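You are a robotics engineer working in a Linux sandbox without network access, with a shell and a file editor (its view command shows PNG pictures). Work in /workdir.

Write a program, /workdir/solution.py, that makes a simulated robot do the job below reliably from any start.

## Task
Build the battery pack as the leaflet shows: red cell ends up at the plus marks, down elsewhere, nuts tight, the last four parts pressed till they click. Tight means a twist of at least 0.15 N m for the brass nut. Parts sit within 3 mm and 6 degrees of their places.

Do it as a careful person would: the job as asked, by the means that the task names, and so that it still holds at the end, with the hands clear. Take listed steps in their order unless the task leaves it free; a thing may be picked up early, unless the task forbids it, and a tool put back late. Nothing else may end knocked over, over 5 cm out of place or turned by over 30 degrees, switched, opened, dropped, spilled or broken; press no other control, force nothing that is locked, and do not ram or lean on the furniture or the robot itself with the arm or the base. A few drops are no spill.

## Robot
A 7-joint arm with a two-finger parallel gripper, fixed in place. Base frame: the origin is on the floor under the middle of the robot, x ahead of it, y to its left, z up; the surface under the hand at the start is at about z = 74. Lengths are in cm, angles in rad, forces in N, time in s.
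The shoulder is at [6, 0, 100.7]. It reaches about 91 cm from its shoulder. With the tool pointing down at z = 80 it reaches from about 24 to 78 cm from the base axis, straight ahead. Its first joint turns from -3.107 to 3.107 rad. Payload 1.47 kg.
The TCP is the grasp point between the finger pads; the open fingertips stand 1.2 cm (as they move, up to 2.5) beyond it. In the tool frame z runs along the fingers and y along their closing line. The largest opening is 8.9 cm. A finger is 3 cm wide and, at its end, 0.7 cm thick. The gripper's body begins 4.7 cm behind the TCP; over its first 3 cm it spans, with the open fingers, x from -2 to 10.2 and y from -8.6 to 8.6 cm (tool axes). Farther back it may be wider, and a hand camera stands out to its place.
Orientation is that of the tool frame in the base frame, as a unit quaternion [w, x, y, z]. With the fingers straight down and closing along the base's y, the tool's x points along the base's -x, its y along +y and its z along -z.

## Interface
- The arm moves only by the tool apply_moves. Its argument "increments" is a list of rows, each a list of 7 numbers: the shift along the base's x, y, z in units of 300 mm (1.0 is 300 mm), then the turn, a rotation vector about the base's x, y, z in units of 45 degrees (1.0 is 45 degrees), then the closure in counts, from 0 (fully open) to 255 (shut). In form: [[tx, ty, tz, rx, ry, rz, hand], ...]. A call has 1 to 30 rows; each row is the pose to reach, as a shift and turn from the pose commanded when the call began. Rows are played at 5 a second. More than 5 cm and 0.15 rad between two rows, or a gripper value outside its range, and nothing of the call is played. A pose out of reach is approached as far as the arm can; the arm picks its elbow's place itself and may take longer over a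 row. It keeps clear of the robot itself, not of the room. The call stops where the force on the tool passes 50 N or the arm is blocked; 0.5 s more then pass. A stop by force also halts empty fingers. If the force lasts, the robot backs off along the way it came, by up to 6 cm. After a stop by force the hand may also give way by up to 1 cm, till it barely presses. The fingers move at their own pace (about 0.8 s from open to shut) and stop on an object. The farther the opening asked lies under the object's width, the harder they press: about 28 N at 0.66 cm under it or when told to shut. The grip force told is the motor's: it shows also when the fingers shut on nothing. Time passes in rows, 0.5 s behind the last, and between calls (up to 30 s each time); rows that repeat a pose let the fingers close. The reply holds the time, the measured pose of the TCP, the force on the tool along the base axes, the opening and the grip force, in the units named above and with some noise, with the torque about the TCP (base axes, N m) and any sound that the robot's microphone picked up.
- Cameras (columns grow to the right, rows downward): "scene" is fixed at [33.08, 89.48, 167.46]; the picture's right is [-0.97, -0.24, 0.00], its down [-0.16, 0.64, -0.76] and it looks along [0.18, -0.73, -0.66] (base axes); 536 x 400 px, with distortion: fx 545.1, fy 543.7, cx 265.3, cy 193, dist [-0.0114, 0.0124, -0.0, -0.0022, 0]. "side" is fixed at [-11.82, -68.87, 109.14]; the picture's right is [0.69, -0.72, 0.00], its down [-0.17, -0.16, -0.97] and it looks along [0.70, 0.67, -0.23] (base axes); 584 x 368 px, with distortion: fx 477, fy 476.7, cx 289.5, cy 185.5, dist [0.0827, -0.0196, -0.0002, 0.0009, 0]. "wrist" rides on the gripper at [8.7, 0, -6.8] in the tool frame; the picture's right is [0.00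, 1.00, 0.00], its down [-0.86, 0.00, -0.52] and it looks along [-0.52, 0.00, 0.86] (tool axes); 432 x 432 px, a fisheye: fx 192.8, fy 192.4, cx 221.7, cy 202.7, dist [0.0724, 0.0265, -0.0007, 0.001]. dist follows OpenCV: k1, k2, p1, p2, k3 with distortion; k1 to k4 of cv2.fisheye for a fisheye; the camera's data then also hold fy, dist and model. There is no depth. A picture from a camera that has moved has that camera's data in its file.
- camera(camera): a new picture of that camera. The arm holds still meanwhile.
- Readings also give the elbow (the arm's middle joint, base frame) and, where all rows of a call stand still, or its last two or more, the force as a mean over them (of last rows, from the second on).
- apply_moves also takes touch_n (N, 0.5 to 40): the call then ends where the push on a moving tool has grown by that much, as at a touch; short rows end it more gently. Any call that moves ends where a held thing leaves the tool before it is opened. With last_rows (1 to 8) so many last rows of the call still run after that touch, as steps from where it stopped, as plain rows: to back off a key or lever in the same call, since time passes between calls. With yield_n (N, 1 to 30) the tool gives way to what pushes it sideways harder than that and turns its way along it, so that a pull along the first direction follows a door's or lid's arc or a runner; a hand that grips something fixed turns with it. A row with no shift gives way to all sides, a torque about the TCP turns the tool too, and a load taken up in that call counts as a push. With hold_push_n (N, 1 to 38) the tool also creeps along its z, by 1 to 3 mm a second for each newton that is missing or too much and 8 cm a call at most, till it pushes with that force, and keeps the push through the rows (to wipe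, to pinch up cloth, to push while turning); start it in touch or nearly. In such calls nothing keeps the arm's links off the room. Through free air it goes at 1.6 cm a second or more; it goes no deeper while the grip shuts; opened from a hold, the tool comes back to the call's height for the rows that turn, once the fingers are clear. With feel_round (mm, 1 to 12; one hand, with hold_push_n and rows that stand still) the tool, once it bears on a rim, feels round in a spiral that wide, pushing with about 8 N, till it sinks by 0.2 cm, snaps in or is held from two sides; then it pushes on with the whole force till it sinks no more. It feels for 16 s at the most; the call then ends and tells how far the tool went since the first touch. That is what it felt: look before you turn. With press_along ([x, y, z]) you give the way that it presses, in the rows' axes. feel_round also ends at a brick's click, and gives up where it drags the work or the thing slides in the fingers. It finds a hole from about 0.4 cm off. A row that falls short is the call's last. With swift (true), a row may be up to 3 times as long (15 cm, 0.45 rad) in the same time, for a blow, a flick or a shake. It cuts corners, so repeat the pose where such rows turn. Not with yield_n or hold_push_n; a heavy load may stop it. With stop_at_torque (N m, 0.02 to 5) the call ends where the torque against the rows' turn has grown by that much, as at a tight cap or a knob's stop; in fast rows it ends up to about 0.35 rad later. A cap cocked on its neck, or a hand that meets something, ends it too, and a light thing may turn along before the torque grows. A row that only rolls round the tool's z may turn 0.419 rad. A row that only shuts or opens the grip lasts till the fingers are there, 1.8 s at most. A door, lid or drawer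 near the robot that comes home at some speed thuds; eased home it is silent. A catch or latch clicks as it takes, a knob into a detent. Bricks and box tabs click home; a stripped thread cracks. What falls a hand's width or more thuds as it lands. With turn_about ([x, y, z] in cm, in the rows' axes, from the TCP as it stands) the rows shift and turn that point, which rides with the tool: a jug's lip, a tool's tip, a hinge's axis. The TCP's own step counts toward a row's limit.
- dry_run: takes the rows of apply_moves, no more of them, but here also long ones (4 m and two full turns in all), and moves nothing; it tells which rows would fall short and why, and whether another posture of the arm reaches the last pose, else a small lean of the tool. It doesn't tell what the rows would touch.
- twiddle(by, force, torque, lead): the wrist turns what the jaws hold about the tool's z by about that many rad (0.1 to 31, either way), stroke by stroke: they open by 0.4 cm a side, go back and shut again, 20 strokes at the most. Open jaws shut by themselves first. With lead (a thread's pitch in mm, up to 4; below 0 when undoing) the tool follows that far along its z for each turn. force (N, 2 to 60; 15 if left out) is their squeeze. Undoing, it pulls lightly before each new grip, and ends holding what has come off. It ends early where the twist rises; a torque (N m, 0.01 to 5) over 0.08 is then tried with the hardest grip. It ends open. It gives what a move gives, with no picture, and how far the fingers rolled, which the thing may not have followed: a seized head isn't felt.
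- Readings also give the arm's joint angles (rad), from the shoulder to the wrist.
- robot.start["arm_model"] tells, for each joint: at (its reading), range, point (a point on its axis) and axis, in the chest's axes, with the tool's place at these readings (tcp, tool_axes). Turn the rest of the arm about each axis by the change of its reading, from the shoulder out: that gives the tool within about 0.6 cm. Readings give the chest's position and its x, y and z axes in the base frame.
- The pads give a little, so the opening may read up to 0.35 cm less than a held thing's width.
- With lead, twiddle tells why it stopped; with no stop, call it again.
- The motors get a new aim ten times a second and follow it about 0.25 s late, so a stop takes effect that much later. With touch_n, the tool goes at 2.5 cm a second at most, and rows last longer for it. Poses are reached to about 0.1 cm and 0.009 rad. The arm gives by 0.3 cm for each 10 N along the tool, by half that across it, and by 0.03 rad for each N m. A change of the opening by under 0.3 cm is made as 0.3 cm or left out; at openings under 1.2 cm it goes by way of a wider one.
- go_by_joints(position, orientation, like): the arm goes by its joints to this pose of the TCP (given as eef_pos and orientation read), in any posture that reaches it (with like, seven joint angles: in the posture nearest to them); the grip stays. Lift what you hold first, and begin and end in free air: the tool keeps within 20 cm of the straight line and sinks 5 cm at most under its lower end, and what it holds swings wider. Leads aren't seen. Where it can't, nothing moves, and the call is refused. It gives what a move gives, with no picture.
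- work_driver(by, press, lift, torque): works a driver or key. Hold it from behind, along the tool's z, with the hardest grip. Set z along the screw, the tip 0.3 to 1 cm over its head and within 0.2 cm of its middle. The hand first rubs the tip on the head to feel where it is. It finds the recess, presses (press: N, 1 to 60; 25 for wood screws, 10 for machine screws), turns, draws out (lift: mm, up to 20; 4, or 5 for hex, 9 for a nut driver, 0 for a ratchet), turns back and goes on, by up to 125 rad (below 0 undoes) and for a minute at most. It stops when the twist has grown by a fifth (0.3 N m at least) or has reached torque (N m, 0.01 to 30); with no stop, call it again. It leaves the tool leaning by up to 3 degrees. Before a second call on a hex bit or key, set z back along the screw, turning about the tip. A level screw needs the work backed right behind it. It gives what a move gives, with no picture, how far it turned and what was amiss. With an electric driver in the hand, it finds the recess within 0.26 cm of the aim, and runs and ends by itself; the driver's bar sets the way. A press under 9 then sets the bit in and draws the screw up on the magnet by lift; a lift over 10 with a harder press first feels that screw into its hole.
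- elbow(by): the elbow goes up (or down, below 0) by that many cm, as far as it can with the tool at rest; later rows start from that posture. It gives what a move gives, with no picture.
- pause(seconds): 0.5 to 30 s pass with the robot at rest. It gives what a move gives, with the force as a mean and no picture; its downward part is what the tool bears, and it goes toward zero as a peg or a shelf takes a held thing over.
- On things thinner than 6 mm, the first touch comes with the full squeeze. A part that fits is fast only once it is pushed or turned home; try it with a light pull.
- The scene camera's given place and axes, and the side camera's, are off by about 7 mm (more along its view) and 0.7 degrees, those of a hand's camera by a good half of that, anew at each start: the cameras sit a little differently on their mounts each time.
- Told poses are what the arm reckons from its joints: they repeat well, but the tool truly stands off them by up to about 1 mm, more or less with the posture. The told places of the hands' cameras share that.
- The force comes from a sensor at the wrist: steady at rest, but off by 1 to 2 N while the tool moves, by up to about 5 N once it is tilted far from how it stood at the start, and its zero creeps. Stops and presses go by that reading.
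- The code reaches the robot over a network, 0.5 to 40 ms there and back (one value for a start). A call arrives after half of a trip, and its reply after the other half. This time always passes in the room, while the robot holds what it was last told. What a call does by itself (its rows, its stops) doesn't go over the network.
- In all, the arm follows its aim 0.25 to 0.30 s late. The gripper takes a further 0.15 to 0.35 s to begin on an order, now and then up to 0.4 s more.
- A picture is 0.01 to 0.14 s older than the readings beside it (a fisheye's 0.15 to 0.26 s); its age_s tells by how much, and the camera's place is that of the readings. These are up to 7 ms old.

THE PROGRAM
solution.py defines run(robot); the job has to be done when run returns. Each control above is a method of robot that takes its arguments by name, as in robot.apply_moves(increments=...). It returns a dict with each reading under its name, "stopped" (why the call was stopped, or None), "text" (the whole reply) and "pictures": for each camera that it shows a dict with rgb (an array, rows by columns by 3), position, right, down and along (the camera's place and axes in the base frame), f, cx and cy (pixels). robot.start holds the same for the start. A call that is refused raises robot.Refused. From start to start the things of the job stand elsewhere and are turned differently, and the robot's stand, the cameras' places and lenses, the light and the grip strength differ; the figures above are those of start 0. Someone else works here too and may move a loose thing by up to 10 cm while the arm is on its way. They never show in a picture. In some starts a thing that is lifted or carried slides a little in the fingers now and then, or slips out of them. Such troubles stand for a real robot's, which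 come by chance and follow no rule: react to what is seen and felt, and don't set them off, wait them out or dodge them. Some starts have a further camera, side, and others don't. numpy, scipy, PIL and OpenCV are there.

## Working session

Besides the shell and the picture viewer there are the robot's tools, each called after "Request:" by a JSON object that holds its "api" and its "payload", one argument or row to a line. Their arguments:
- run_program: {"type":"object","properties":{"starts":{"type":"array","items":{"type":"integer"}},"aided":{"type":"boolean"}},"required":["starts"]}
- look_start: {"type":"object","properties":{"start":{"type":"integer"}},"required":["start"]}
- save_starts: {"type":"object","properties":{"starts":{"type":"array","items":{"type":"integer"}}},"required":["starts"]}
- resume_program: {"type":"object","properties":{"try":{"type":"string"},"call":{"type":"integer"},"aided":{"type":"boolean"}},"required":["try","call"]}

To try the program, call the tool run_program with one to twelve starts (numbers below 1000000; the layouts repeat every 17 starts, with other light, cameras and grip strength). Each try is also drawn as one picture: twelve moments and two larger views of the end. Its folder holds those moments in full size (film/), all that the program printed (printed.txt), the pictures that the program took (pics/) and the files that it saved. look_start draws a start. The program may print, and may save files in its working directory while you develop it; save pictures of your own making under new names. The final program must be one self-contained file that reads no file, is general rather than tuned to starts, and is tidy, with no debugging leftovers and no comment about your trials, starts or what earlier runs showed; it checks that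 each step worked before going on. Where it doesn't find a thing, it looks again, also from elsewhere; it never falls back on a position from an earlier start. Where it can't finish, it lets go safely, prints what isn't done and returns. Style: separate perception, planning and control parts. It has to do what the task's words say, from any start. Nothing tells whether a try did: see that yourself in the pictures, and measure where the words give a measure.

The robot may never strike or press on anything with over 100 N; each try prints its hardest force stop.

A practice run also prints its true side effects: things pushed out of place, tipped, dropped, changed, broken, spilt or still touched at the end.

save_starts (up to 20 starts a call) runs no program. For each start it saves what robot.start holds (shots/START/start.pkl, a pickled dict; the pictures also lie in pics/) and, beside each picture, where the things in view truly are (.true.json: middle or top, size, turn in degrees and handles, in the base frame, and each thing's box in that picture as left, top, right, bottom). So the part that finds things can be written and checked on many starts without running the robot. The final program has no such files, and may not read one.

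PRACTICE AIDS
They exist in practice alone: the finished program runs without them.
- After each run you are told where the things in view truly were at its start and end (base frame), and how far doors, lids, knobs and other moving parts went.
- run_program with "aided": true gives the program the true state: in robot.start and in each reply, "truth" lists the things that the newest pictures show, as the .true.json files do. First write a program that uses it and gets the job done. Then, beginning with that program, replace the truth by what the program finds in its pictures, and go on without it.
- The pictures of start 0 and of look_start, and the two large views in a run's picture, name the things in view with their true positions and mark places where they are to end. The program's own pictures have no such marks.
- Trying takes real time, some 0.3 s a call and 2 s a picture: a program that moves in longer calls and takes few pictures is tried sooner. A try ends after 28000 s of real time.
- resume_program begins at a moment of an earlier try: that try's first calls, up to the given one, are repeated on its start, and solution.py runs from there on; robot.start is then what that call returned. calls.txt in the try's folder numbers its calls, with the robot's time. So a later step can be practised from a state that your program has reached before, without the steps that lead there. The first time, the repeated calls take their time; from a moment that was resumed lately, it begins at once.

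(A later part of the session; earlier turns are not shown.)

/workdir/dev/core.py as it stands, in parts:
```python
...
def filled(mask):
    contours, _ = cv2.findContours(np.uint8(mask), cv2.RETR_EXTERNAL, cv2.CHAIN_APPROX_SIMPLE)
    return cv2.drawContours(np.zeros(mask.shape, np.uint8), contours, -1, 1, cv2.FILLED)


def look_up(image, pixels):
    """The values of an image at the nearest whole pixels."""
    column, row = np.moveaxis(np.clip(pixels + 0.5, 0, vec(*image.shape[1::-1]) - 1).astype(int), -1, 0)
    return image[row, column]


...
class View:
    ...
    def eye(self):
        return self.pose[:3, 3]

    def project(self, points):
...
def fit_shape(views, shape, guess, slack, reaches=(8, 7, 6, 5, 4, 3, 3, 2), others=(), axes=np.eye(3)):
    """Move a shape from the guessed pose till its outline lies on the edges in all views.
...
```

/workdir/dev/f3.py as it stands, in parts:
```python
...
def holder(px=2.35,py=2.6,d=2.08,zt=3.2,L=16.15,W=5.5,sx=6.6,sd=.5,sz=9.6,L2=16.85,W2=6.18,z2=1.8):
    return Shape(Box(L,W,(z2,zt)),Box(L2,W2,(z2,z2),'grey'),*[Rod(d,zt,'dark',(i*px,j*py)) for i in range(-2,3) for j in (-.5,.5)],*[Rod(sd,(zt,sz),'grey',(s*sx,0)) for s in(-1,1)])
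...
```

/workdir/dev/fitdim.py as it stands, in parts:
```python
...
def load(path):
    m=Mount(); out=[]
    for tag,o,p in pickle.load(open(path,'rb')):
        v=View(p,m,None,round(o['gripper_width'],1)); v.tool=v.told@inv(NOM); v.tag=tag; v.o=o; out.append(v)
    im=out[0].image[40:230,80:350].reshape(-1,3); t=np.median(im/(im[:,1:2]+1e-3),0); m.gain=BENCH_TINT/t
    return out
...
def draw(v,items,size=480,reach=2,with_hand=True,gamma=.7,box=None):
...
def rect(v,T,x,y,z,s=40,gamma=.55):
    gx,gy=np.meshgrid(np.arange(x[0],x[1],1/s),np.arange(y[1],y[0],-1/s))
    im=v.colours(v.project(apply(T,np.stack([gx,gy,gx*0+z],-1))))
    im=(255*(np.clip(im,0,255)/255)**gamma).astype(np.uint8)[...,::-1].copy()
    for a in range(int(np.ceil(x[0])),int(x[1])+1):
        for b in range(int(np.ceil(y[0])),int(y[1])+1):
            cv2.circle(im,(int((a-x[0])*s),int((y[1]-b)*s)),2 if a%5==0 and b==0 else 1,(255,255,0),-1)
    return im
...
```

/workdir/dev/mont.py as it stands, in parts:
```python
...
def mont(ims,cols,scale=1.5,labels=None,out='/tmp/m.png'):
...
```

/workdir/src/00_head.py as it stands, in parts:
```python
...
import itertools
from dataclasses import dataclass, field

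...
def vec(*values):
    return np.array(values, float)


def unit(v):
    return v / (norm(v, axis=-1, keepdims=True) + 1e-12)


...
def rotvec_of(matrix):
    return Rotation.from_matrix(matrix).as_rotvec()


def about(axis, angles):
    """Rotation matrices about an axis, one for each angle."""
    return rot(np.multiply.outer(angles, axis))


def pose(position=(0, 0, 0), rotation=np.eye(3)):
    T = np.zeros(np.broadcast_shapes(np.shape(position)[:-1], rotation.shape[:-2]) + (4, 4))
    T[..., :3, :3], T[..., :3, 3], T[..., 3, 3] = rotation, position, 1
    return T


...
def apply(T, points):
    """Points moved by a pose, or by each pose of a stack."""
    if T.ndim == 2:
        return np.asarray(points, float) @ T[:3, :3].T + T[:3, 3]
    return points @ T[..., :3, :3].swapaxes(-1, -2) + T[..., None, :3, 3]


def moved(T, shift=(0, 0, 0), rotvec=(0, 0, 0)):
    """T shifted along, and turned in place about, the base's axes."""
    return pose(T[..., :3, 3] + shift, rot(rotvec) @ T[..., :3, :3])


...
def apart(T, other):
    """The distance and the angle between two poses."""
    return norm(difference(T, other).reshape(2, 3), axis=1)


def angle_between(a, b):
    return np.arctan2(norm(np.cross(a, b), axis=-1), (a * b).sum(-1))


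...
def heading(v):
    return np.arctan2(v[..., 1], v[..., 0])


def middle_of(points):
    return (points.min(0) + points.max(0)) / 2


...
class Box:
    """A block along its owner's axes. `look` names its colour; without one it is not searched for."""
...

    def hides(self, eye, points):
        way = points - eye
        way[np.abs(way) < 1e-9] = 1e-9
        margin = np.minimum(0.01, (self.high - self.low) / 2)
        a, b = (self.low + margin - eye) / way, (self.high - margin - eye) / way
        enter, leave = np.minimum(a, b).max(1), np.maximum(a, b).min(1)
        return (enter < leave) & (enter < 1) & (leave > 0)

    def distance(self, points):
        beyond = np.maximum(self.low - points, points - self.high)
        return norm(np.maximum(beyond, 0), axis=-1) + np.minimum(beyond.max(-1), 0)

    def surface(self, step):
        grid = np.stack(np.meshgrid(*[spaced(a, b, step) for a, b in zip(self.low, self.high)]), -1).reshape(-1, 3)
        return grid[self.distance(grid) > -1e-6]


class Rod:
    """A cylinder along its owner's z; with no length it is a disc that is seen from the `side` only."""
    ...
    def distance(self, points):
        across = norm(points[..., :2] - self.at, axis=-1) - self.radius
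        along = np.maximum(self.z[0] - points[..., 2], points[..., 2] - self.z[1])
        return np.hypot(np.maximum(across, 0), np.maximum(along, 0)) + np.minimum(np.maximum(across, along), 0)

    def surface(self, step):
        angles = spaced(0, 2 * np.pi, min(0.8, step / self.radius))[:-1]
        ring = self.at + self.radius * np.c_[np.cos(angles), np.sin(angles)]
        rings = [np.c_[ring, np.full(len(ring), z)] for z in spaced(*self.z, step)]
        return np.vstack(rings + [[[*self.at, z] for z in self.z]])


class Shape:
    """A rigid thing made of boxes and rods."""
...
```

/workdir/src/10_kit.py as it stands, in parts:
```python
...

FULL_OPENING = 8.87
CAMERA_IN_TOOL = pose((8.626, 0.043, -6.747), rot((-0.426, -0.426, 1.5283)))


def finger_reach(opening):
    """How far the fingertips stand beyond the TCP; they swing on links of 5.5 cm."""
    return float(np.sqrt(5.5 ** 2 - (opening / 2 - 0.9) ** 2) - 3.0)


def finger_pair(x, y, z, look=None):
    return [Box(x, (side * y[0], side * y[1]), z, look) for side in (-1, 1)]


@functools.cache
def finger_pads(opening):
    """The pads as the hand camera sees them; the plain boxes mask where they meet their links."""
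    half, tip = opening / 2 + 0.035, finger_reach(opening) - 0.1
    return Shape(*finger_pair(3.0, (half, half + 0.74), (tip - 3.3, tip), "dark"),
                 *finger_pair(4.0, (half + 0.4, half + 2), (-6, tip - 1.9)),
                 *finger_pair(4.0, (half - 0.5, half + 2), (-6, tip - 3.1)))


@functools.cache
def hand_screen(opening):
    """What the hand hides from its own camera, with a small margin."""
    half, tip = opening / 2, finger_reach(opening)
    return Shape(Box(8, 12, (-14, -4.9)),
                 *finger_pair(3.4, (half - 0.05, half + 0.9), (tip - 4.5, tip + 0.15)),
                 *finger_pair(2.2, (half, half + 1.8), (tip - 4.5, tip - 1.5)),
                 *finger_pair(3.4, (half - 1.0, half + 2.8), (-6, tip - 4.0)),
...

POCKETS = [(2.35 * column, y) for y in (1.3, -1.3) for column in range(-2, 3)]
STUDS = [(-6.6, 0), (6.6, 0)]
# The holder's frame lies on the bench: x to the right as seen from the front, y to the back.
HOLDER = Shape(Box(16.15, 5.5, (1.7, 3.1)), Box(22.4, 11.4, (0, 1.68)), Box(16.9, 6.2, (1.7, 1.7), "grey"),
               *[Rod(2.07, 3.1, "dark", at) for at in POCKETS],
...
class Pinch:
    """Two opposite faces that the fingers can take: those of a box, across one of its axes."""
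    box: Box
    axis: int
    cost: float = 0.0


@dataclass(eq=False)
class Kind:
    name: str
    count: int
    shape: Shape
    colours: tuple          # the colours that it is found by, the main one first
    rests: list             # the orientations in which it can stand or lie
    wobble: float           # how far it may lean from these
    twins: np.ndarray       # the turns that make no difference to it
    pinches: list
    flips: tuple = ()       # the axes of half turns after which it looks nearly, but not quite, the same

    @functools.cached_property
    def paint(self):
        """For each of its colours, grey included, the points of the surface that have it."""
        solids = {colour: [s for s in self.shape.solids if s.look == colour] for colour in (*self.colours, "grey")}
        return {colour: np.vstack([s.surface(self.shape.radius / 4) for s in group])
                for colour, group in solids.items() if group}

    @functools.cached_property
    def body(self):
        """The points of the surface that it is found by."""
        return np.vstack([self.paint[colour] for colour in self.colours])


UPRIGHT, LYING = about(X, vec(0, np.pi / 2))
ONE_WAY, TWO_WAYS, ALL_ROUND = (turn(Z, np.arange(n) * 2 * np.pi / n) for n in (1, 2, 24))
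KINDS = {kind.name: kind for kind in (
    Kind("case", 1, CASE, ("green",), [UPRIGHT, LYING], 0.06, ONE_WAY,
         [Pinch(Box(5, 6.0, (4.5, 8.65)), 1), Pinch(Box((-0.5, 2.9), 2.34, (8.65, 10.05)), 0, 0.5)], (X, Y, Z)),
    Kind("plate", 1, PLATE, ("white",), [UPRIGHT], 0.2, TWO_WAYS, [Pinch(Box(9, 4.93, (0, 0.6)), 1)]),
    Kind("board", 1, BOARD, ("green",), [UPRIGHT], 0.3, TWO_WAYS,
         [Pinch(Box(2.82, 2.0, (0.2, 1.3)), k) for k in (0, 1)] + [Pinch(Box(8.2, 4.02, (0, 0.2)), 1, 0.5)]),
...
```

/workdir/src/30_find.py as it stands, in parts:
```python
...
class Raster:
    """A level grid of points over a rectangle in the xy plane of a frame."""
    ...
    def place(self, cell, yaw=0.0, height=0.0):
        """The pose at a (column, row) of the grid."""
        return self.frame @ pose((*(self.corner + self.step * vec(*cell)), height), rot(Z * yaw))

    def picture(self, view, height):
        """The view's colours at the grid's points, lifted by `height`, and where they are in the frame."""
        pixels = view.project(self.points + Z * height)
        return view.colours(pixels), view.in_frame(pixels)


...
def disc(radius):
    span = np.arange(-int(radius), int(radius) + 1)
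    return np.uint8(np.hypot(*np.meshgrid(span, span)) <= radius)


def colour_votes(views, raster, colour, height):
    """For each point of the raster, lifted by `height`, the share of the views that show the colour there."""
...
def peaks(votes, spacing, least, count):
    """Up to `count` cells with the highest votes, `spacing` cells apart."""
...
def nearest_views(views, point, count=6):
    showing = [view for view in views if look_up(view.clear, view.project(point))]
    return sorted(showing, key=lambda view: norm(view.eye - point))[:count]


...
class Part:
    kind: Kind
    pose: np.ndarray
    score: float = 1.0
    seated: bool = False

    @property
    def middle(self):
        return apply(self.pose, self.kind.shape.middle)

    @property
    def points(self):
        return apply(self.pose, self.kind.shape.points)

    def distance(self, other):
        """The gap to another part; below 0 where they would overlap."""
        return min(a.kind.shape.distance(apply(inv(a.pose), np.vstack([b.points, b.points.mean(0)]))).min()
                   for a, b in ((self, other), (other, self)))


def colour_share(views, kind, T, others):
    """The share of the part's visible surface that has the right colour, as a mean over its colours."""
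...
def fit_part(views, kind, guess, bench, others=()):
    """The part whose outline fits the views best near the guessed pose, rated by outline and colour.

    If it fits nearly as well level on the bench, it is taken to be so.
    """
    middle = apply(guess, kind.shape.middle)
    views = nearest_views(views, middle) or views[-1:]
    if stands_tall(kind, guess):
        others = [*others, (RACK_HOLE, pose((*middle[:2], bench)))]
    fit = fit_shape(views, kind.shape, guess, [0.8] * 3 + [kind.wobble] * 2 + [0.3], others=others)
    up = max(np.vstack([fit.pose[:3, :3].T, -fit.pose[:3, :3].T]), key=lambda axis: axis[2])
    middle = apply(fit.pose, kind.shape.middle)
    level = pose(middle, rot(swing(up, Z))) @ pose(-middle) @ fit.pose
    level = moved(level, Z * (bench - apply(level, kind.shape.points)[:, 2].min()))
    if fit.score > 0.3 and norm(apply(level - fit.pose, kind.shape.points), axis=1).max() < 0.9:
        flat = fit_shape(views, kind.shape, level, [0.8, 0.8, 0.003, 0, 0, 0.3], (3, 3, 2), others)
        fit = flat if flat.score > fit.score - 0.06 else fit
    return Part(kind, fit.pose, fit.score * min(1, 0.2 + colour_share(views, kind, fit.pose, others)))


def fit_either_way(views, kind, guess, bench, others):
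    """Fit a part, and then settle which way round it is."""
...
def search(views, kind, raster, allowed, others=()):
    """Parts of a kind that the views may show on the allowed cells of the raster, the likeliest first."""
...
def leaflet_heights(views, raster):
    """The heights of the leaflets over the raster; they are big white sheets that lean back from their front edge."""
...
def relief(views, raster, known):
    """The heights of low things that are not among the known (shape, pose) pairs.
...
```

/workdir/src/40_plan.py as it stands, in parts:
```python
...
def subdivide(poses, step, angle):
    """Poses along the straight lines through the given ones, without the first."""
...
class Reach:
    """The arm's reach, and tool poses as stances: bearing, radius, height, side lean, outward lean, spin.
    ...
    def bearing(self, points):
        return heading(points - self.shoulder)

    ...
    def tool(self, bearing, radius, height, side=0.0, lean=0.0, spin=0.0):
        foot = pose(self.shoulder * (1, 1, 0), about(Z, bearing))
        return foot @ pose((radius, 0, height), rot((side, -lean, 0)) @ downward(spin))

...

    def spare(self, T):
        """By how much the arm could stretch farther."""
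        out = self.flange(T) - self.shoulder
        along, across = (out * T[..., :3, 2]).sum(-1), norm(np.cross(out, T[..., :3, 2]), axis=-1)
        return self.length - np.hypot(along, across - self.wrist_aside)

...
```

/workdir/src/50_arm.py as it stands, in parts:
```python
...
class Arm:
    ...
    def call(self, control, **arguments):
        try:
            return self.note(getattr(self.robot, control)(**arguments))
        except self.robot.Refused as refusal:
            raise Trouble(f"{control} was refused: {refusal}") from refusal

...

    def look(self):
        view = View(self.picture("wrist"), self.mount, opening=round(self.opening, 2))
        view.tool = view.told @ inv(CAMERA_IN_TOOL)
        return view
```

```bash
cd /workdir && grep -l twiddle dev/e*.py; cat dev/e8.py | cut -c1-330; cut -c1-260 runs/012_start16/printed.txt | head -24
```

```text
dev/e7.py
dev/e8.py
def unwind(a):
    j=a.reading['joint angles'][6]
    a.follow([moved(a.tool,rotvec=Z*j/2),moved(a.tool,rotvec=Z*j)])
def screw(a,total,torque):
    while total>.2:
        a.note(a.robot.twiddle(by=min(31,total),force=15,torque=torque,lead=1.0)); say(a,'tw'); tr(a,'nut'); tr(a,'plate'); total-=a.reading['fingers rolled']
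        if a.reading['stopped']: break
    a.closure=160; p=a.tool[:3,3].copy(); a.follow([moved(a.tool,Z*3)]); unwind(a); return p
def run(robot):
    a,H=resume16(robot,160); t0=time.time()
    p1=screw(a,12.5,.05)
    for k,t in [(1,t) for t in truth(a,'nut') if t['centre'][2]<76]:
        P=pose((*t['centre'][:2],74.71)); a.set_opening(3.6); V=[]
        G=pose(P[:3,3]+Z*(-.75+.45+2.5),downward(0)); goto(a,moved(G,Z*2),88); a.follow([G],.3,touch_n=4); say(a,'down')
        a.set_opening(0); say(a,'grip'); inh=inv(a.tool)@P
        T=pose(apply(H,(*STUDS[k],9.5+.75))-downward(0)@inh[:3,3],downward(0)); goto(a,moved(T,Z*1),87); v=snap(a,'nut held'); balance_colours(v)
        settle(a,moved(T,Z*.4),2); a.follow([moved(T,-Z*1.0)],.05,touch_n=3); say(a,'in'); print(apply(inv(H),(a.tool@inh)[:3,3])); snap(a,'nut in'); tr(a,'nut')
        p2=screw(a,50,.05)
    for p in (p1,p2,p1):
        a.follow([pose(p+Z*3,downward(0)),pose(p+Z*1.3,downward(0))]); snap(a,'again'); a.follow([pose(p,downward(0))],.3,touch_n=4); say(a,'down'); screw(a,12,.25)
    a.follow([moved(a.tool,Z*5)]); snap(a,'nuts done'); print(time.time()-t0)
tw t 435.2 p [62.63, -0.37, 85.32] F [-0.2, -0.2, -0.4] w 3.28 g 0.0  {'mean force': [-0.25, -0.04, -0.43], 'fingers rolled': 12.497, 'strokes': 7}
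  truth [([62.6, -0.3, 83.2], 155.0, 0, [82.5, 84.0]), ([75.8, -2.7, 74.7], -84.0, 0, [74.0, 75.5])]
  truth [([62.7, -7.0, 82.6], -90.0, 0, [81.8, 83.5])]
down t 442.7 p [75.76, -2.7, 76.84] F [-0.7, 0.0, -0.3] w 3.57 g 0.1  
grip t 443.8 p [75.76, -2.7, 76.84] F [-0.4, 0.4, -0.6] w 2.2 g 27.5  {'mean force': [-0.39, 0.23, -0.51]}
in t 452.3 p [62.52, -13.56, 85.84] F [-0.2, 0.3, -0.5] w 2.2 g 27.6 stopped in row 18: the force on the tool changed by as much as was ask 
[ 6.585 -0.082  9.755]
  truth [([62.6, -0.4, 83.2], 155.0, 0, [82.5, 84.0]), ([62.6, -13.6, 83.7], -84.0, 0, [83.0, 84.5])]
tw t 522.3 p [62.64, -13.58, 85.58] F [-0.2, -0.1, -0.5] w 3.28 g 0.1  {'mean force': [-0.15, 0.08, -0.45], 'fingers rolled': 19.199, 'strokes': 7}
  truth [([62.6, -0.4, 83.2], 156.0, 0, [82.5, 84.0]), ([62.6, -13.6, 83.4], -102.0, 0, [82.7, 84.2])]
  truth [([62.7, -7.1, 82.6], -90.0, 0, [81.8, 83.5])]
tw t 592.2 p [62.61, -13.51, 85.4] F [-0.1, 0.5, -0.5] w 3.28 g 0.1  {'mean force': [-0.14, 0.49, -0.55], 'fingers rolled': 15.708, 'strokes': 6}
  truth [([62.6, -0.3, 83.2], 156.0, 0, [82.5, 84.0]), ([62.6, -13.5, 83.2], 81.0, 0, [82.4, 83.9])]
  truth [([62.7, -7.0, 82.6], -90.0, 0, [81.8, 83.5])]
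tw t 618.9 p [62.57, -13.46, 85.32] F [0.1, 0.3, -0.8] w 3.28 g 0.1 the twist at the wrist rose to the torque asked for {'mean force': [0.15, 0.41, -0.8], 'fingers rolled': 2.182, 'strokes': 3}
  truth [([62.6, -0.3, 83.2], 155.0, 0, [82.5, 84.0]), ([62.6, -13.5, 83.1], -64.0, 0, [82.4, 83.9])]
  truth [([62.6, -7.0, 82.7], -90.0, 1, [81.8, 83.6])]
down t 626.1 p [62.63, -0.37, 85.39] F [-0.1, 0.5, -0.6] w 3.28 g 0.1  
tw t 669.4 p [62.63, -0.36, 85.21] F [-0.3, 0.4, -0.8] w 3.28 g 0.0 the twist at the wrist rose to the torque asked for {'mean force': [-0.21, 0.38, -0.77], 'fingers rolled': 6.51, 'strokes': 6}
  truth [([62.6, -0.4, 83.1], 114.0, 0, [82.4, 83.9]), ([62.6, -13.6, 83.1], -63.0, 0, [82.4, 83.9])]
  truth [([62.7, -7.0, 82.6], -90.0, 0, [81.8, 83.5])]
down t 675.6 p [62.52, -13.43, 85.27] F [0.3, -0.1, -0.7] w 3.28 g 0.0  
tw t 687.5 p [62.55, -13.52, 85.29] F [0.2, 0.0, -0.7] w 3.28 g 0.1 the twist at the wrist rose to the torque asked for {'mean force': [0.14, -0.12, -0.6], 'fingers rolled': 0.017, 'strokes': 2}
  truth [([62.6, -0.3, 83.1], 114.0, 0, [82.4, 83.9]), ([62.6, -13.5, 83.1], -64.0, 0, [82.4, 83.9])]
```

```bash
cd /workdir && ls runs/022_start7/pics | head -4; cat runs/022_start7/pics/$(ls runs/022_start7/pics | grep json | tail -1); df -h /workdir | tail -1
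cat >> src/10_kit.py <<'E'


@dataclass(eq=False)
class Seat:
    """Where a part belongs. Heights are counted from there."""
    name: str
    kind: Kind
    base: str               # the kind of thing in whose frame the pose is given
    pose: np.ndarray
    mouth: float            # where the part begins to go in
    release: float          # where it is let go
    button: tuple = None    # the point of the part that is pressed till it clicks


def cell_seat(index):
    """The leaflet marks the first, third and fifth pocket of each row with a plus."""
    row, column = divmod(index, 5)
    return Seat(f"cell {column + 1} of the {('back', 'front')[row]} row", KINDS["cell"], "holder",
                pose((*POCKETS[index], 4.5), about(X, np.pi * (column % 2))), 1.85, 1.3)


CELL_SEATS = [cell_seat(index) for index in range(10)]
PLATE_SEAT = Seat("the contact plate", KINDS["plate"], "holder", pose(Z * 7.8), 1.7, 0.0)
NUT_SEATS = [Seat(f"the {side} nut", KINDS["nut"], "holder", pose((*at, 9.75)), 0.5, 0.0)
             for side, at in zip(("left", "right"), STUDS)]
CLICK_SEATS = [Seat("the circuit board", KINDS["board"], "plate", pose(Z * 0.88), 0.82, 0.17, (0, 0, 1.3)),
               Seat("the case", KINDS["case"], "holder", pose(Z * 1.94), 8.1, 0.13, (0.3, 0, 10.05)),
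               Seat("the cap", KINDS["cap"], "case", pose((1.2, 0, 8.7)), 1.35, 0.21, (0, 0, 1.75)),
               Seat("the fuse", KINDS["fuse"], "case", pose((-5, 0, 8.8)), 1.2, 0.62, (0, 0, 3.35))]
THREAD_PITCH = 0.1
TIGHT_NUT_HEIGHT = 9.13
E
python - <<'E'
p='/workdir/src/10_kit.py'; s=open(p).read()
s=s.replace('''POCKETS = [''','''@functools.cache
def finger_points(width):
    """Points around the room that the fingers take as they shut on a thing of this width, the tips first."""
    inner, outer, tip = width / 2 + 0.15, (width + GRIP_GAP) / 2, finger_reach(width)
    solids = [(box, 0.5) for box in finger_pair(3.0, (inner, outer + 0.75), (tip - 4, tip))]
    solids += [(box, 0.6) for box in finger_pair(1.8, (outer + 0.9, outer + 1.45), (tip - 4, tip - 1.05))]
    solids += [(box, 1.0) for box in finger_pair(2.9, (inner - 0.6, outer + 2.6), (-4.7, tip - 4))]
    points = np.vstack([box.surface(step) for box, step in solids])
    return points[np.argsort(-points[:, 2], kind="stable")]


HAND_BODY = np.vstack([solid.surface(1.8) for solid in (
    Box(5.2, 15, (-12, -4.7)), Box((2.6, 7.2), 2, (-14, -9)), Box((7.2, 11), 3.2, (-10.2, -6.2)),
    Box((-7.5, 4.5), 9, (-24, -12)))])

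POCKETS = [''').replace("FULL_OPENING = 8.87\n","FULL_OPENING = 8.87\nGRIP_GAP = 1.1\n")
s=s.replace('''    cost: float = 0.0

''','''    cost: float = 0.0

    @property
    def width(self):
        return float((self.box.high - self.box.low)[self.axis])

''',1)
s=s.replace('''        return np.vstack([self.paint[colour] for colour in self.colours])
''','''        return np.vstack([self.paint[colour] for colour in self.colours])
''')
open(p,'w').write(s)
p='/workdir/src/00_head.py'; s=open(p).read()
s=s.replace('''    def hides(self, eye, points):
        return np.any(''','''    @functools.cached_property
    def fine_points(self):
        return np.vstack([s.surface(0.15) for s in self.solids])

    def hides(self, eye, points):
        return np.any(''').replace("from dataclasses import dataclass, field","from dataclasses import dataclass")
open(p,'w').write(s)
p='/workdir/src/30_find.py'; s=open(p).read()
s=s.replace('''    def picture(self, view, height):''','''    def cells(self, points):
        """The (column, row) under each point."""
        return (apply(inv(self.frame), points)[..., :2] - self.corner) / self.step

    def heap(self, heights, points):
        """Raise a map of heights over the grid to the points."""
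        column, row = np.clip(self.cells(points) + 0.5, 0, vec(*heights.shape[::-1]) - 1).astype(int).T
        np.maximum.at(heights, (row, column), points[:, 2] - self.frame[2, 3])

    def picture(self, view, height):''')
s=s.replace('''    score: float = 1.0
    seated''','''    score: float = 1.0
    evidence: int = 0       # how many points of its outline could be seen
    seated''').replace('''    return Part(kind, fit.pose, fit.score * min(1, 0.2 + colour_share(views, kind, fit.pose, others)))''','''    return Part(kind, fit.pose, fit.score * min(1, 0.2 + colour_share(views, kind, fit.pose, others)), fit.count)''')
open(p,'w').write(s)
p='/workdir/src/50_arm.py'; s=open(p).read()
s=s.replace('''    def look(self):
''','''    def look(self):
        self.call("pause", seconds=0.5)
''')
open(p,'w').write(s)
E
cat > src/35_scene.py <<'E'


class Scene:
    """What is known of the bench: the holder, the loose and the seated parts, and what else is in the way."""

    CONVINCING = 0.42

    def __init__(self, holder):
        self.holder, self.bench = holder, holder[2, 3]
        self.raster = Raster(holder, (-58, 58), (-44, 46), 0.2)
        self.parts = []
        self.leaflet, self.clutter, self.bumps, self.bare = np.zeros((4, *self.raster.points.shape[:2]), np.float32)

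    def loose(self, kind=None):
        return [part for part in self.parts if not part.seated and kind in (None, part.kind)]

    def things(self, without=None):
        return [(HOLDER, self.holder)] + [(p.kind.shape, p.pose) for p in self.parts if p is not without]

    def goal(self, seat):
        bases = {part.kind.name: part.pose for part in self.parts if part.seated}
        base = self.holder if seat.base == "holder" else bases[seat.base]
        return pose(base[:3, 3], about(Z, heading(base[:3, 0]))) @ seat.pose

    def heights(self, without=None):
        heights = self.leaflet.copy()
        for shape, T in self.things(without):
            self.raster.heap(heights, apply(T, shape.fine_points))
        return heights

    def covers(self, part):
        """The loose parts that lie over a part."""
        def lies_over(other):
            offsets = other.points[:, None] - part.points
            rises = offsets[norm(offsets[..., :2], axis=-1) < 0.4][:, 2]
            return len(rises) > 3 and rises.mean() > 0.3
        return [other for other in self.loose() if other is not part and lies_over(other)]

    def survey(self, views):
        """Take stock of the whole bench."""
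        coarse = Raster(self.raster.frame, (-58, 58), (-44, 46), 0.3)
        cells = coarse.cells(self.raster.points)
        self.leaflet = look_up(leaflet_heights(views, coarse), cells)
        self.update(views, self.holder[:3, 3], 100, 42)
        self.clutter = look_up(relief(views, coarse, self.things()), cells)
        self.bare = look_up(colour_votes(views, coarse, "wood", 0), cells)

    def update(self, views, centre, near, far):
        """Follow the loose parts `near` the centre, and search as `far` from it for the missing ones."""
        for part in self.loose():
            if norm(part.points[:, :2] - centre[:2], axis=1).min() < near:
                self.follow(views, part)
        raster = Raster(pose((*centre[:2], self.bench), self.holder[:3, :3]), (-far, far), (-far, far), 0.4)
        allowed = look_up(self.leaflet, self.raster.cells(raster.points)) < 1.5
        for kind in KINDS.values():
            for part in search(views, kind, raster, allowed, self.things()) if self.lacks(kind) else ():
                if self.lacks(kind) and part.score > self.CONVINCING and self.has_room(part):
                    self.parts.append(part)

    def follow(self, views, part):
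        """Bring a part's pose up to date, or forget the part if it is not there."""
        if len(nearest_views(views, part.middle)) < 2:
            return
        now = fit_either_way(views, part.kind, part.pose, self.bench, self.things(part))
        if now.score > self.CONVINCING:
            part.pose, part.score = now.pose, now.score
        elif now.evidence > 25:
            self.parts.remove(part)

    def follow_holder(self, views):
        """The holder has a little play in its jig."""
        fit = fit_shape(views, HOLDER_TOP, self.holder, [0.1, 0.1, 0, 0, 0, 0.01], (3, 2, 2), self.things()[1:])
        if fit.score > 0.5:
            self.holder = fit.pose

    def lacks(self, kind):
        return sum(part.kind is kind for part in self.parts) < kind.count

    def has_room(self, part):
        return all(part.distance(other) > (-0.05 if other.kind is part.kind else -0.3) for other in self.parts)

    def part_in(self, seat):
        """The part that sits in a seat the right way round, pushed home or not, or None."""
        goal, kind = self.goal(seat), seat.kind
        for part in self.parts:
            shift = part.pose[:3, 3] - goal[:3, 3]
            if part.kind is kind and norm(shift[:2]) < 0.4 and -0.9 < shift[2] < seat.release + 0.4:
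                if min(apart(part.pose @ twin, goal)[1] for twin in kind.twins) < 0.25:
                    return part
        return None
E
python - <<'E'
p='/workdir/src/10_kit.py'; s=open(p).read()
a=s.index('HOLDER = Shape('); b=s.index('RACK_HOLE')
s=s[:a]+'''HOLDER_TOP = Shape(Box(16.15, 5.5, (1.7, 3.1)), *[Rod(2.07, 3.1, "dark", at) for at in POCKETS],
                   *[Rod(0.5, (3.1, 9.45), "grey", at) for at in STUDS])
HOLDER = Shape(*HOLDER_TOP.solids, Box(22.4, 11.4, (0, 1.68)), Box(16.9, 6.2, (1.7, 1.7), "grey"))
'''+s[b:]
open(p,'w').write(s)
E
cat > src/45_grasp.py <<'E'


class Terrain:
    """The heights of all that the hand has to keep clear of."""

    def __init__(self, scene, reach, without=None):
        self.raster, self.reach, self.bench = scene.raster, reach, scene.bench
        heights = scene.heights(without)
        self.close, self.near, self.wide = (cv2.dilate(heights, disc(r / self.raster.step)) for r in (0.3, 0.8, 1.5))
        self.clutter, self.bumps = (cv2.dilate(h, disc(2)) for h in (scene.clutter, scene.bumps))
        self.ceiling = max([self.bench + 10] + [part.points[:, 2].max() for part in scene.parts]) + 1.5

    def clearances(self, points, *maps):
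        cells = self.raster.cells(points)
        return [points[..., 2] - self.bench - look_up(heights, cells) for heights in maps]

    def finger_cost(self, tools, fingers):
        close, near, clutter, bumps = self.clearances(apply(tools, fingers), self.close, self.near,
                                                      self.clutter, self.bumps)
        cost = 0.6 * np.clip(0.2 - near.min(-1), 0, 0.7) + 2 * (bumps.min(-1) < 0) + \
            0.1 * np.sqrt(np.clip(-clutter / 0.4, 0, 1)[..., :TIP_POINTS].sum(-1)) * 2
        return np.where(close.min(-1) > 0.08, cost, np.inf)

    def body_clearance(self, tools):
        points = np.concatenate([apply(tools, HAND_BODY), self.reach.wrist_points(tools)], -2)
        return self.clearances(points, self.wide)[0].min(-1)

    def lifted(self, tool, load):
        """The pose raised till the hand, and the points that it carries, pass over everything."""
        points = apply(tool, load)
        need = max(self.ceiling - points[:, 2].min(), 1.5 - self.body_clearance(tool),
                   1.5 - self.clearances(points, self.wide)[0].min(), 0)
        return moved(tool, Z * need)


# ======================================================================================================
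# Planning: grips
# ======================================================================================================

TIP_POINTS = 56


@functools.cache
def grips_for(pinch):
    """Tool poses, in the part's frame, that take it by a pinch, and how poor a hold each one gives."""
    box, closing = pinch.box, np.eye(3)[pinch.axis]
    spans = [[0] if k == pinch.axis else (np.arange(36) + 0.5) / 36 - 0.5 for k in range(3)]
    face = np.stack(np.meshgrid(*spans), -1).reshape(-1, 3) * (box.high - box.low)
    grips, covers, costs = [], [], []
    for rotation in about(closing, np.arange(48) * np.pi / 24) @ np.c_[np.cross(Z, closing), closing, -Z]:
        across, _, along = (face @ rotation).T
        offset, depth = (a.reshape(-1, 1) for a in np.meshgrid(np.linspace(-1, 1, 17) * (across.max() + 0.8),
                                                               np.arange(0.25, 3.6, 0.11)))
        tip = along.min() + depth
        under = (np.abs(across - offset) < 1.5) & (along < tip) & (along > tip - 3)
        centre = under @ across / under.sum(1).clip(1)
        places = np.hstack([offset, 0 * offset, tip - finger_reach(pinch.width)])
        grips.append(pose((box.low + box.high) / 2, rotation) @ pose(places))
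        covers.append(under.mean(1))
        costs.append(0.3 * np.abs(centre - offset[:, 0]) + 0.12 * np.abs(centre) + 0.03 * depth[:, 0])
    grips, covers, costs = map(np.concatenate, (grips, covers, costs))
    useful = covers > 0.2 * covers.max()
    costs = pinch.cost + costs[useful] - 0.7 * np.log(covers[useful] / covers.max())
    return (grips[useful, None] @ TWO_WAYS).reshape(-1, 4, 4), costs.repeat(2)


@dataclass
class Plan:
    """How to take a part from where it is to a goal."""
    width: float
    pick: np.ndarray        # the tool's pose as it grips
    goal: np.ndarray        # the part's pose as it is let go
    cost: float


class Planner:
    """Chooses ways, places to look from and grips."""

    def __init__(self, scene, reach):
        self.scene, self.reach = scene, reach

    def route(self, start, last_joint, goal, load):
        """Poses from the start up, over everything, to above the goal."""
        terrain = Terrain(self.scene, self.reach)
        way = self.reach.way(terrain.lifted(start, load), last_joint, terrain.lifted(goal, load))
        return [terrain.lifted(T, load) for T in [way[0], *subdivide(way, 3.9, 0.125)]]

    def outlooks(self, point, spins):
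        """Poses from which the hand camera sees a point from all round."""
        height = max(Terrain(self.scene, self.reach).ceiling + 2.6, point[2] + 7)
        for lean in np.arange(0, 0.9, 0.08):
            radius = max(27, self.reach.radius(point) - (height - point[2]) * np.tan(lean))
            tools = [self.reach.tool(self.reach.bearing(point), radius, height, 0, lean, spin) for spin in spins]
            if self.reach.spare(tools[0]) > 2:
                return tools
        return []

    def to_seat(self, part, seat):
        """A plan that takes the part straight to its seat, or None. The case sags unless it hangs straight."""
        goals = moved(self.scene.goal(seat), Z * seat.release) @ part.kind.twins
        return self.cheapest(part, goals, np.zeros(len(goals)), 0.3 if part.kind.name == "case" else 1.06)

    def to_bench(self, part, upright=UPRIGHT):
        """A plan that sets the part down handily on a free spot: upright, or else with its top toward the robot."""
        home = self.scene.holder[:3, :3] @ upright
        yaws = about(Z, np.arange(16) * np.pi / 8)[:, None] @ self.scene.holder[:3, :3]
        spots = self.free_spots(part)
        for tips in ([0.0], [np.pi / 2, -np.pi / 2])[:len(part.kind.rests)]:
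            goals, costs = [], []
            for (spot, cost), rotation in itertools.product(spots, np.vstack(yaws @ about(X, tips) @ upright)):
                points = part.kind.shape.points @ rotation.T
                goals.append(pose(spot - (*middle_of(points)[:2], points[:, 2].min()), rotation))
                outward = rotation @ upright[2] @ unit(spot - self.reach.shoulder)
                costs.append(cost + 1 + outward + 0.15 * norm(rotvec_of(rotation @ home.T)))
            plan = goals and self.cheapest(part, np.array(goals), np.array(costs), 0.9)
            if plan:
                return plan
        return None

    def free_spots(self, part):
        """A few points of the bench with room for the part around them, and how unhandy each is."""
        scene, raster = self.scene, self.scene.raster
        own = np.zeros_like(scene.clutter)
        raster.heap(own, apply(part.pose, part.kind.shape.fine_points) + Z)
        bench = (filled(scene.bare > 0.3) > 0) | (cv2.dilate(own, disc(1 / raster.step)) > 0)
        clutter = cv2.blur(np.float32(scene.clutter > 0), (15, 15)) > 0.25
        room = cv2.distanceTransform(np.uint8(bench & ~clutter & (scene.heights(part) == 0)), cv2.DIST_L2, 5)
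        room = room * raster.step - part.kind.shape.radius
        handy = np.clip(room, 0, 4) / 8 + 2 - 0.02 * np.abs(self.reach.radius(raster.points) - 50) - \
            0.005 * norm(raster.points - part.middle, axis=-1)
        return [(raster.place(cell)[:3, 3], 2.5 - handy[cell[::-1]])
                for cell in peaks(np.float32(handy * (room > 0)), 10 / raster.step, 0.1, 3)]

    def cheapest(self, part, goals, goal_costs, most_tilt):
        """The best plan that takes the part to one of the goals, where the tool leans by `most_tilt` at most."""
        terrain = Terrain(self.scene, self.reach, part)
        starts = part.pose @ part.kind.twins
        stations = [(starts, np.zeros(len(starts)), 1.06), (goals, goal_costs, most_tilt)]
        best = None
        for pinch in part.kind.pinches:
            fingers = finger_points(pinch.width)
            for grip, cost, tables in self.promising(pinch, stations, terrain, lambda: best.cost if best else np.inf):
                if part.kind.shape.distance(apply(grip, np.vstack([fingers, HAND_BODY]))).min() < 0.1:
                    continue
                choices = []
                for (poses, _, _), table in zip(stations, tables):
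                    tools = poses[np.isfinite(table)] @ grip
                    table[np.isfinite(table)] += np.where(terrain.body_clearance(tools) > 0.7,
                                                          terrain.finger_cost(tools, fingers), np.inf)
                    choices.append(poses[table.argmin()])
                    cost += table.min()
                if cost < (best.cost if best else np.inf):
                    best = Plan(pinch.width, choices[0] @ grip, choices[1], cost)
        return best

    def promising(self, pinch, stations, terrain, bound):
        """Yield the grips that may cost less than `bound()`, with their cost and the arm's effort at each pose."""
        grips, costs = grips_for(pinch)
        least = costs.copy()
        for poses, extra, most_tilt in stations:
            tilt = np.arccos(np.clip(-(grips[:, :3, 2] @ poses[:, 2, :3].T).min(1), -1, 1))
            least += np.where(tilt < most_tilt, 1.5 * tilt ** 2 + extra.min(), np.inf)
        for batch in np.array_split(np.argsort(least), len(least) // 200):
            batch = batch[least[batch] < bound()]
            if not len(batch):
                return
            tables, rough = [], costs[batch]
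            for poses, extra, _ in stations:
                tools = (poses @ grips[batch, None]).reshape(-1, 4, 4)
                aloft = pose(tools[:, :3, 3] * (1, 1, 0) + Z * (terrain.ceiling + 8), tools[:, :3, :3])
                effort = np.where(self.reach.spare(aloft) > 0.5, self.reach.effort(tools), np.inf)
                tables.append(effort.reshape(len(batch), -1) + extra)
                tips = terrain.finger_cost(tools, finger_points(pinch.width)[:TIP_POINTS])
                rough = rough + (tables[-1] + tips.reshape(len(batch), -1)).min(1)
            for i in np.argsort(rough):
                if rough[i] < bound():
                    yield grips[batch[i]], costs[batch[i]], [table[i] for table in tables]
E
python - <<'E'
p='/workdir/src/40_plan.py'; s=open(p).read()
s=s.replace('''    def spare(self, T):''','''    def wrist_points(self, T):
        """Points under the wrist, which stands off the tool's axis on the robot's side."""
        flange, axis = self.flange(T), T[..., :3, 2]
        inward = unit((self.shoulder - flange) * (1, 1, 0))
        wrist = flange + self.wrist_aside * unit(np.cross(np.cross(axis, inward), axis))
        ring = np.vstack([about(Z, np.arange(8) * np.pi / 4) @ vec(r, 0, z) for r, z in ((2.2, -5.5), (5, -3.5))])
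        return np.concatenate([point[..., None, :] + ring for point in (flange, wrist)], -2)

    def spare(self, T):''')
open(p,'w').write(s)
E
sh dev/mk.sh; cat > dev/t_plan.py <<'E'
import sys; sys.path.insert(0,'/workdir/dev')
from t_find import *
def scene_of(s):
    V,H,T=survey(s); f=f'/tmp/scene{s}.pkl'; sc=Scene(H)
    if not os.path.exists(f):
        sc.survey(V); pickle.dump((sc.leaflet,sc.clutter,sc.bare,[(p.kind.name,p.pose,p.score) for p in sc.parts]),open(f,'wb'))
    sc.leaflet,sc.clutter,sc.bare,ps=pickle.load(open(f,'rb')); sc.parts=[Part(KINDS[n],P,c) for n,P,c in ps]
    return sc,Reach(pickle.load(open(f'/workdir/shots/{s%17}/start.pkl','rb')))
def show(R,p,pl):
    if not pl: return 'NONE'
    g=inv(p.pose)@pl.pick; return 'c%.1f w%.1f t%.0f/%.0f'%(pl.cost,pl.width,np.degrees(angle_between(pl.pick[:3,2],-Z)),np.degrees(angle_between((pl.goal@g)[:3,2],-Z)))
if __name__=='__main__':
  for s in map(int,sys.argv[1:]):
    sc,R=scene_of(s); P=Planner(sc,R); out=[]; t0=time.time()
    for seat in CELL_SEATS+[PLATE_SEAT]+NUT_SEATS+CLICK_SEATS:
        c=[p for p in sc.loose(seat.kind) if seat.kind.name!='cell' or p.pose[2,2]*seat.pose[2,2]>0]
        if not c: out.append(seat.kind.name+' MISSING'); continue
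        p=min(c,key=lambda p:R.radius(p.middle)); o=seat.kind.name+' '
        for k in range(3):
            pl=P.to_seat(p,seat)
            if pl: break
            st=P.to_bench(p,seat.pose[:3,:3]); o+='stage '+show(R,p,st)+' > '
            if not st: break
            p.pose=st.goal
        if seat.kind.name!='cell' or k or pl.cost>1.3: out.append(o+show(R,p,pl))
        p.pose=sc.goal(seat); p.seated=True
    print(s,'%.0fs'%(time.time()-t0),'; '.join(out))
E
export OMP_NUM_THREADS=1 OPENBLAS_NUM_THREADS=1; python dev/t_plan.py 17 1 2 3 21 5 > /tmp/o1 2>&1 & python dev/t_plan.py 6 7 8 9 12; wait; cat /tmp/o1
```

```text
000_scene.json
000_scene.png
000_side.json
000_side.png
{"position": [60.67, 55.38, 113.38], "right": [0.7151, -0.699, -0.0015], "down": [-0.686, -0.7023, 0.1904], "along": [-0.1341, -0.1351, -0.9817], "f": 192.8, "cx": 221.7, "cy": 202.7, "fy": 192.4, "dist": [0.0724, 0.0265, -0.0007, 0.001], "model": "fisheye", "age_s": 0.185}/dev/vda        252G  2.0G   80G   3% /
6 14s cell c1.7 w1.8 t15/15; plate c1.6 w4.9 t10/0; nut c1.1 w2.2 t0/0; nut c0.6 w2.2 t7/7; board c0.8 w2.0 t7/15; case stage c1.3 w3.4 t0/0 > stage c3.8 w3.4 t52/38 > c0.4 w6.0 t0/0; cap c1.4 w4.1 t7/7; fuse c0.7 w0.8 t7/0
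7 24s cell c1.7 w1.8 t16/15; plate c1.9 w4.9 t9/0; nut c1.7 w2.2 t0/0; nut c0.8 w2.2 t0/0; board c0.6 w2.0 t17/8; case stage c4.5 w3.4 t45/45 > c0.4 w6.0 t0/0; cap c1.9 w4.1 t15/15; fuse stage c2.1 w2.9 t8/8 > stage c3.8 w2.9 t52/38 > c0.1 w2.9 t0/0
8 22s cell c2.3 w1.8 t22/22; plate stage NONE > NONE; nut c0.4 w2.2 t8/7; nut c0.4 w2.2 t7/7; board c0.2 w2.0 t4/0; case c0.5 w6.0 t0/0; cap c0.8 w3.1 t0/0; fuse stage NONE > NONE
9 36s plate c1.7 w4.9 t17/0; nut c1.7 w2.2 t0/0; nut c0.3 w2.2 t7/7; board c0.9 w2.8 t13/8; case stage c2.2 w3.4 t0/0 > stage c1.6 w3.4 t0/0 > stage c1.6 w3.4 t0/0 > NONE; cap c1.6 w4.1 t15/15; fuse stage c3.0 w2.9 t23/22 > stage c0.6 w2.9 t0/0 > stage c0.6 w2.9 t0/0 > NONE
12 9s plate c1.7 w4.9 t5/0; nut c1.2 w2.2 t0/0; nut c0.2 w2.2 t0/0; board c0.7 w2.8 t6/8; case c0.4 w6.0 t0/0; cap c3.2 w4.1 t22/23; fuse c0.6 w2.9 t17/15
17 25s cell c1.7 w1.8 t15/15; plate c1.0 w4.9 t0/0; nut c0.9 w2.2 t15/15; nut c0.8 w2.2 t15/15; board stage NONE > NONE; case stage c4.7 w3.4 t45/45 > c0.4 w6.0 t0/0; cap c0.7 w4.1 t8/8; fuse stage c3.9 w2.9 t52/38 > c0.1 w2.9 t0/0
1 18s cell c1.6 w1.8 t7/8; plate c0.6 w4.9 t0/0; nut c1.7 w2.2 t0/0; nut c0.3 w2.2 t0/0; board c1.0 w2.8 t14/15; case stage c2.2 w3.4 t0/0 > stage c1.4 w3.4 t0/0 > stage c1.4 w3.4 t0/0 > NONE; cap c1.4 w4.1 t0/0; fuse c4.3 w2.9 t30/60
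Traceback (most recent call last):
  File "/workdir/dev/t_plan.py", line 20, in <module>
    pl=P.to_seat(p,seat)
  File "/workdir/dev/core.py", line 1170, in to_seat
    goals = moved(self.scene.goal(seat), Z * seat.release) @ part.kind.twins
                  ~~~~~~~~~~~~~~~^^^^^^
  File "/workdir/dev/core.py", line 917, in goal
    base = self.holder if seat.base == "holder" else bases[seat.base]
                                                     ~~~~~^^^^^^^^^^^
KeyError: 'case'
```

```bash
cd /workdir && cat > /tmp/a.py <<'E'
import sys; sys.path.insert(0,'/workdir/dev')
from t_plan import *
sc,R=scene_of(9); P=Planner(sc,R); p=sc.loose(KINDS['case'])[0]
for k in range(2):
    print(P.free_spots(p)); st=P.to_bench(p); p.pose=st.goal; print(p.pose[:3])
sc,R=scene_of(8); V,H,T=survey(8); ims=[]
for n in ('plate','fuse'):
    p=sc.loose(KINDS[n])[0]; print(inv(H)@p.pose)
    ims+=[draw(v,[(p.kind.shape,p.pose)],400,box=(*v.project(p.middle),75 if n=='plate' else 45)) for v in nearest_views(V,p.middle,4)]
mont(ims,4,1.0)
E
python /tmp/a.py
```

```text
[(array([ 42.553, -11.3  ,  74.04 ]), np.float64(0.26684435671418383)), (array([40.704, 34.507, 74.033]), np.float64(0.38020971951088756)), (array([ 40.625, -49.894,  74.046]), np.float64(0.44820537047003706))]
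[[ 0.38   0.    -0.925 46.887]
 [-0.925  0.    -0.38  -9.662]
 [ 0.     1.     0.    77.016]]
[(array([ 42.553, -11.3  ,  74.04 ]), np.float64(0.2496839705960916)), (array([40.704, 34.507, 74.033]), np.float64(0.3980247105998056)), (array([ 40.625, -49.894,  74.046]), np.float64(0.4261724001221867))]
[[ -0.386   0.     -0.923  46.534]
 [ -0.923   0.      0.386 -12.964]
 [  0.      1.      0.     77.016]]
[[-1.     0.    -0.016  5.099]
 [ 0.006 -0.919 -0.394  8.023]
 [-0.014 -0.394  0.919  0.921]
 [ 0.     0.     0.     1.   ]]
[[ 0.912  0.131  0.388  6.105]
 [ 0.407 -0.387 -0.827 -5.446]
 [ 0.042  0.913 -0.407  1.582]
 [ 0.     0.     0.     1.   ]]
```

View /tmp/m.png

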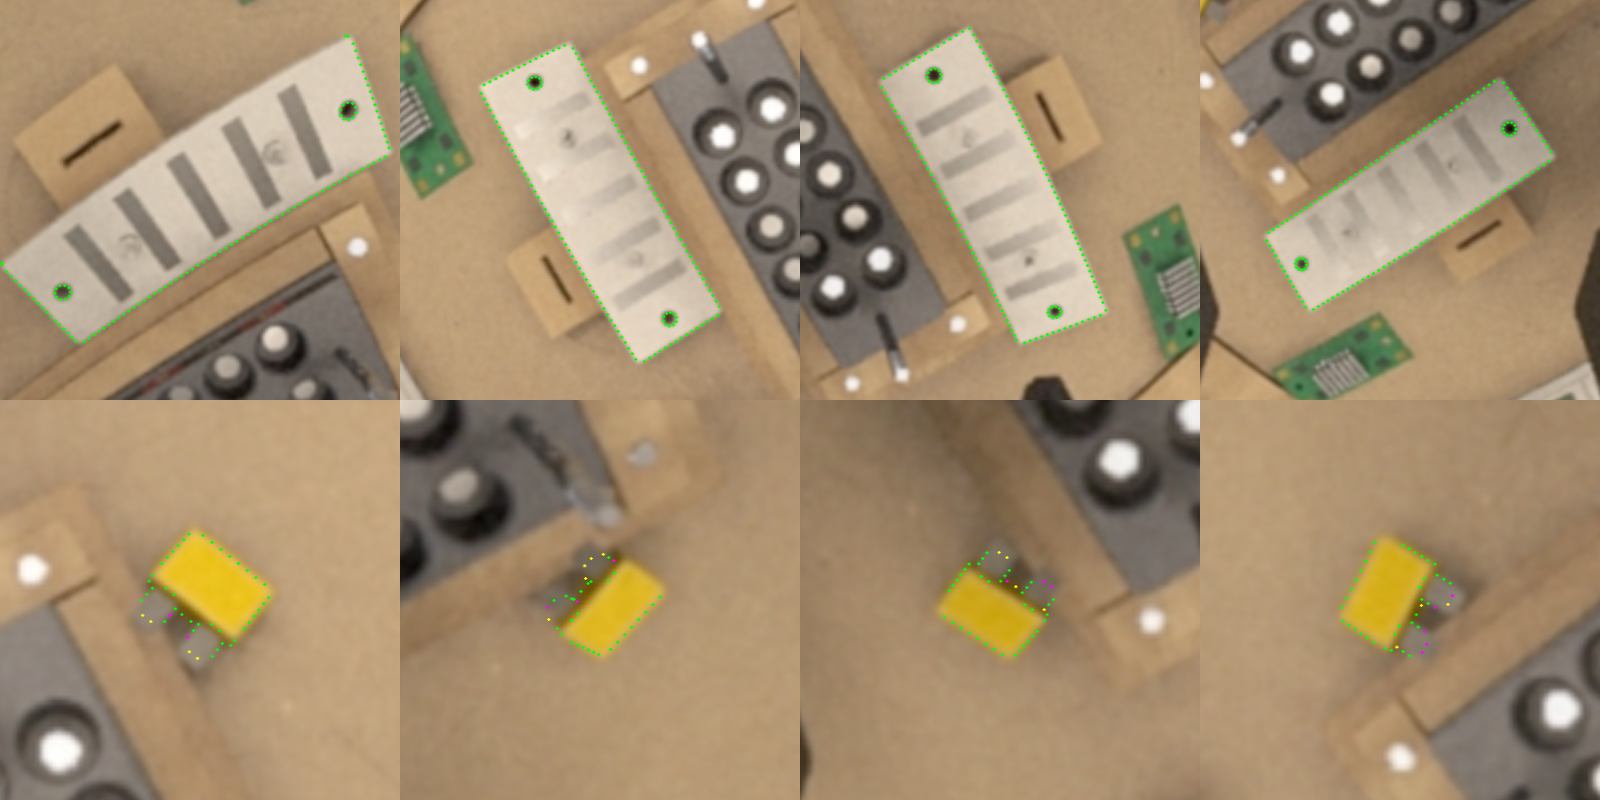

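```bash
cd /workdir && cat > /tmp/a.py <<'E'
import sys; sys.path.insert(0,'/workdir/dev')
from t_plan import *
ims=[]
for z in (.6,.9,1.2,1.7):
    acc=0
    for s in (3,21,6,9,7):
        V,H,T=survey(s)
        for v in V[:5]: acc=acc+rect(v,H,(2,13),(-7,7),z,36,1).astype(float)
    a=acc/25; a=np.clip(128+3*(a-cv2.GaussianBlur(a,(0,0),15)),0,255); ims.append(a.astype(np.uint8))
mont(ims,4,1.0,[.6,.9,1.2,1.7])
E
python /tmp/a.py
```

```text
(no output)
```

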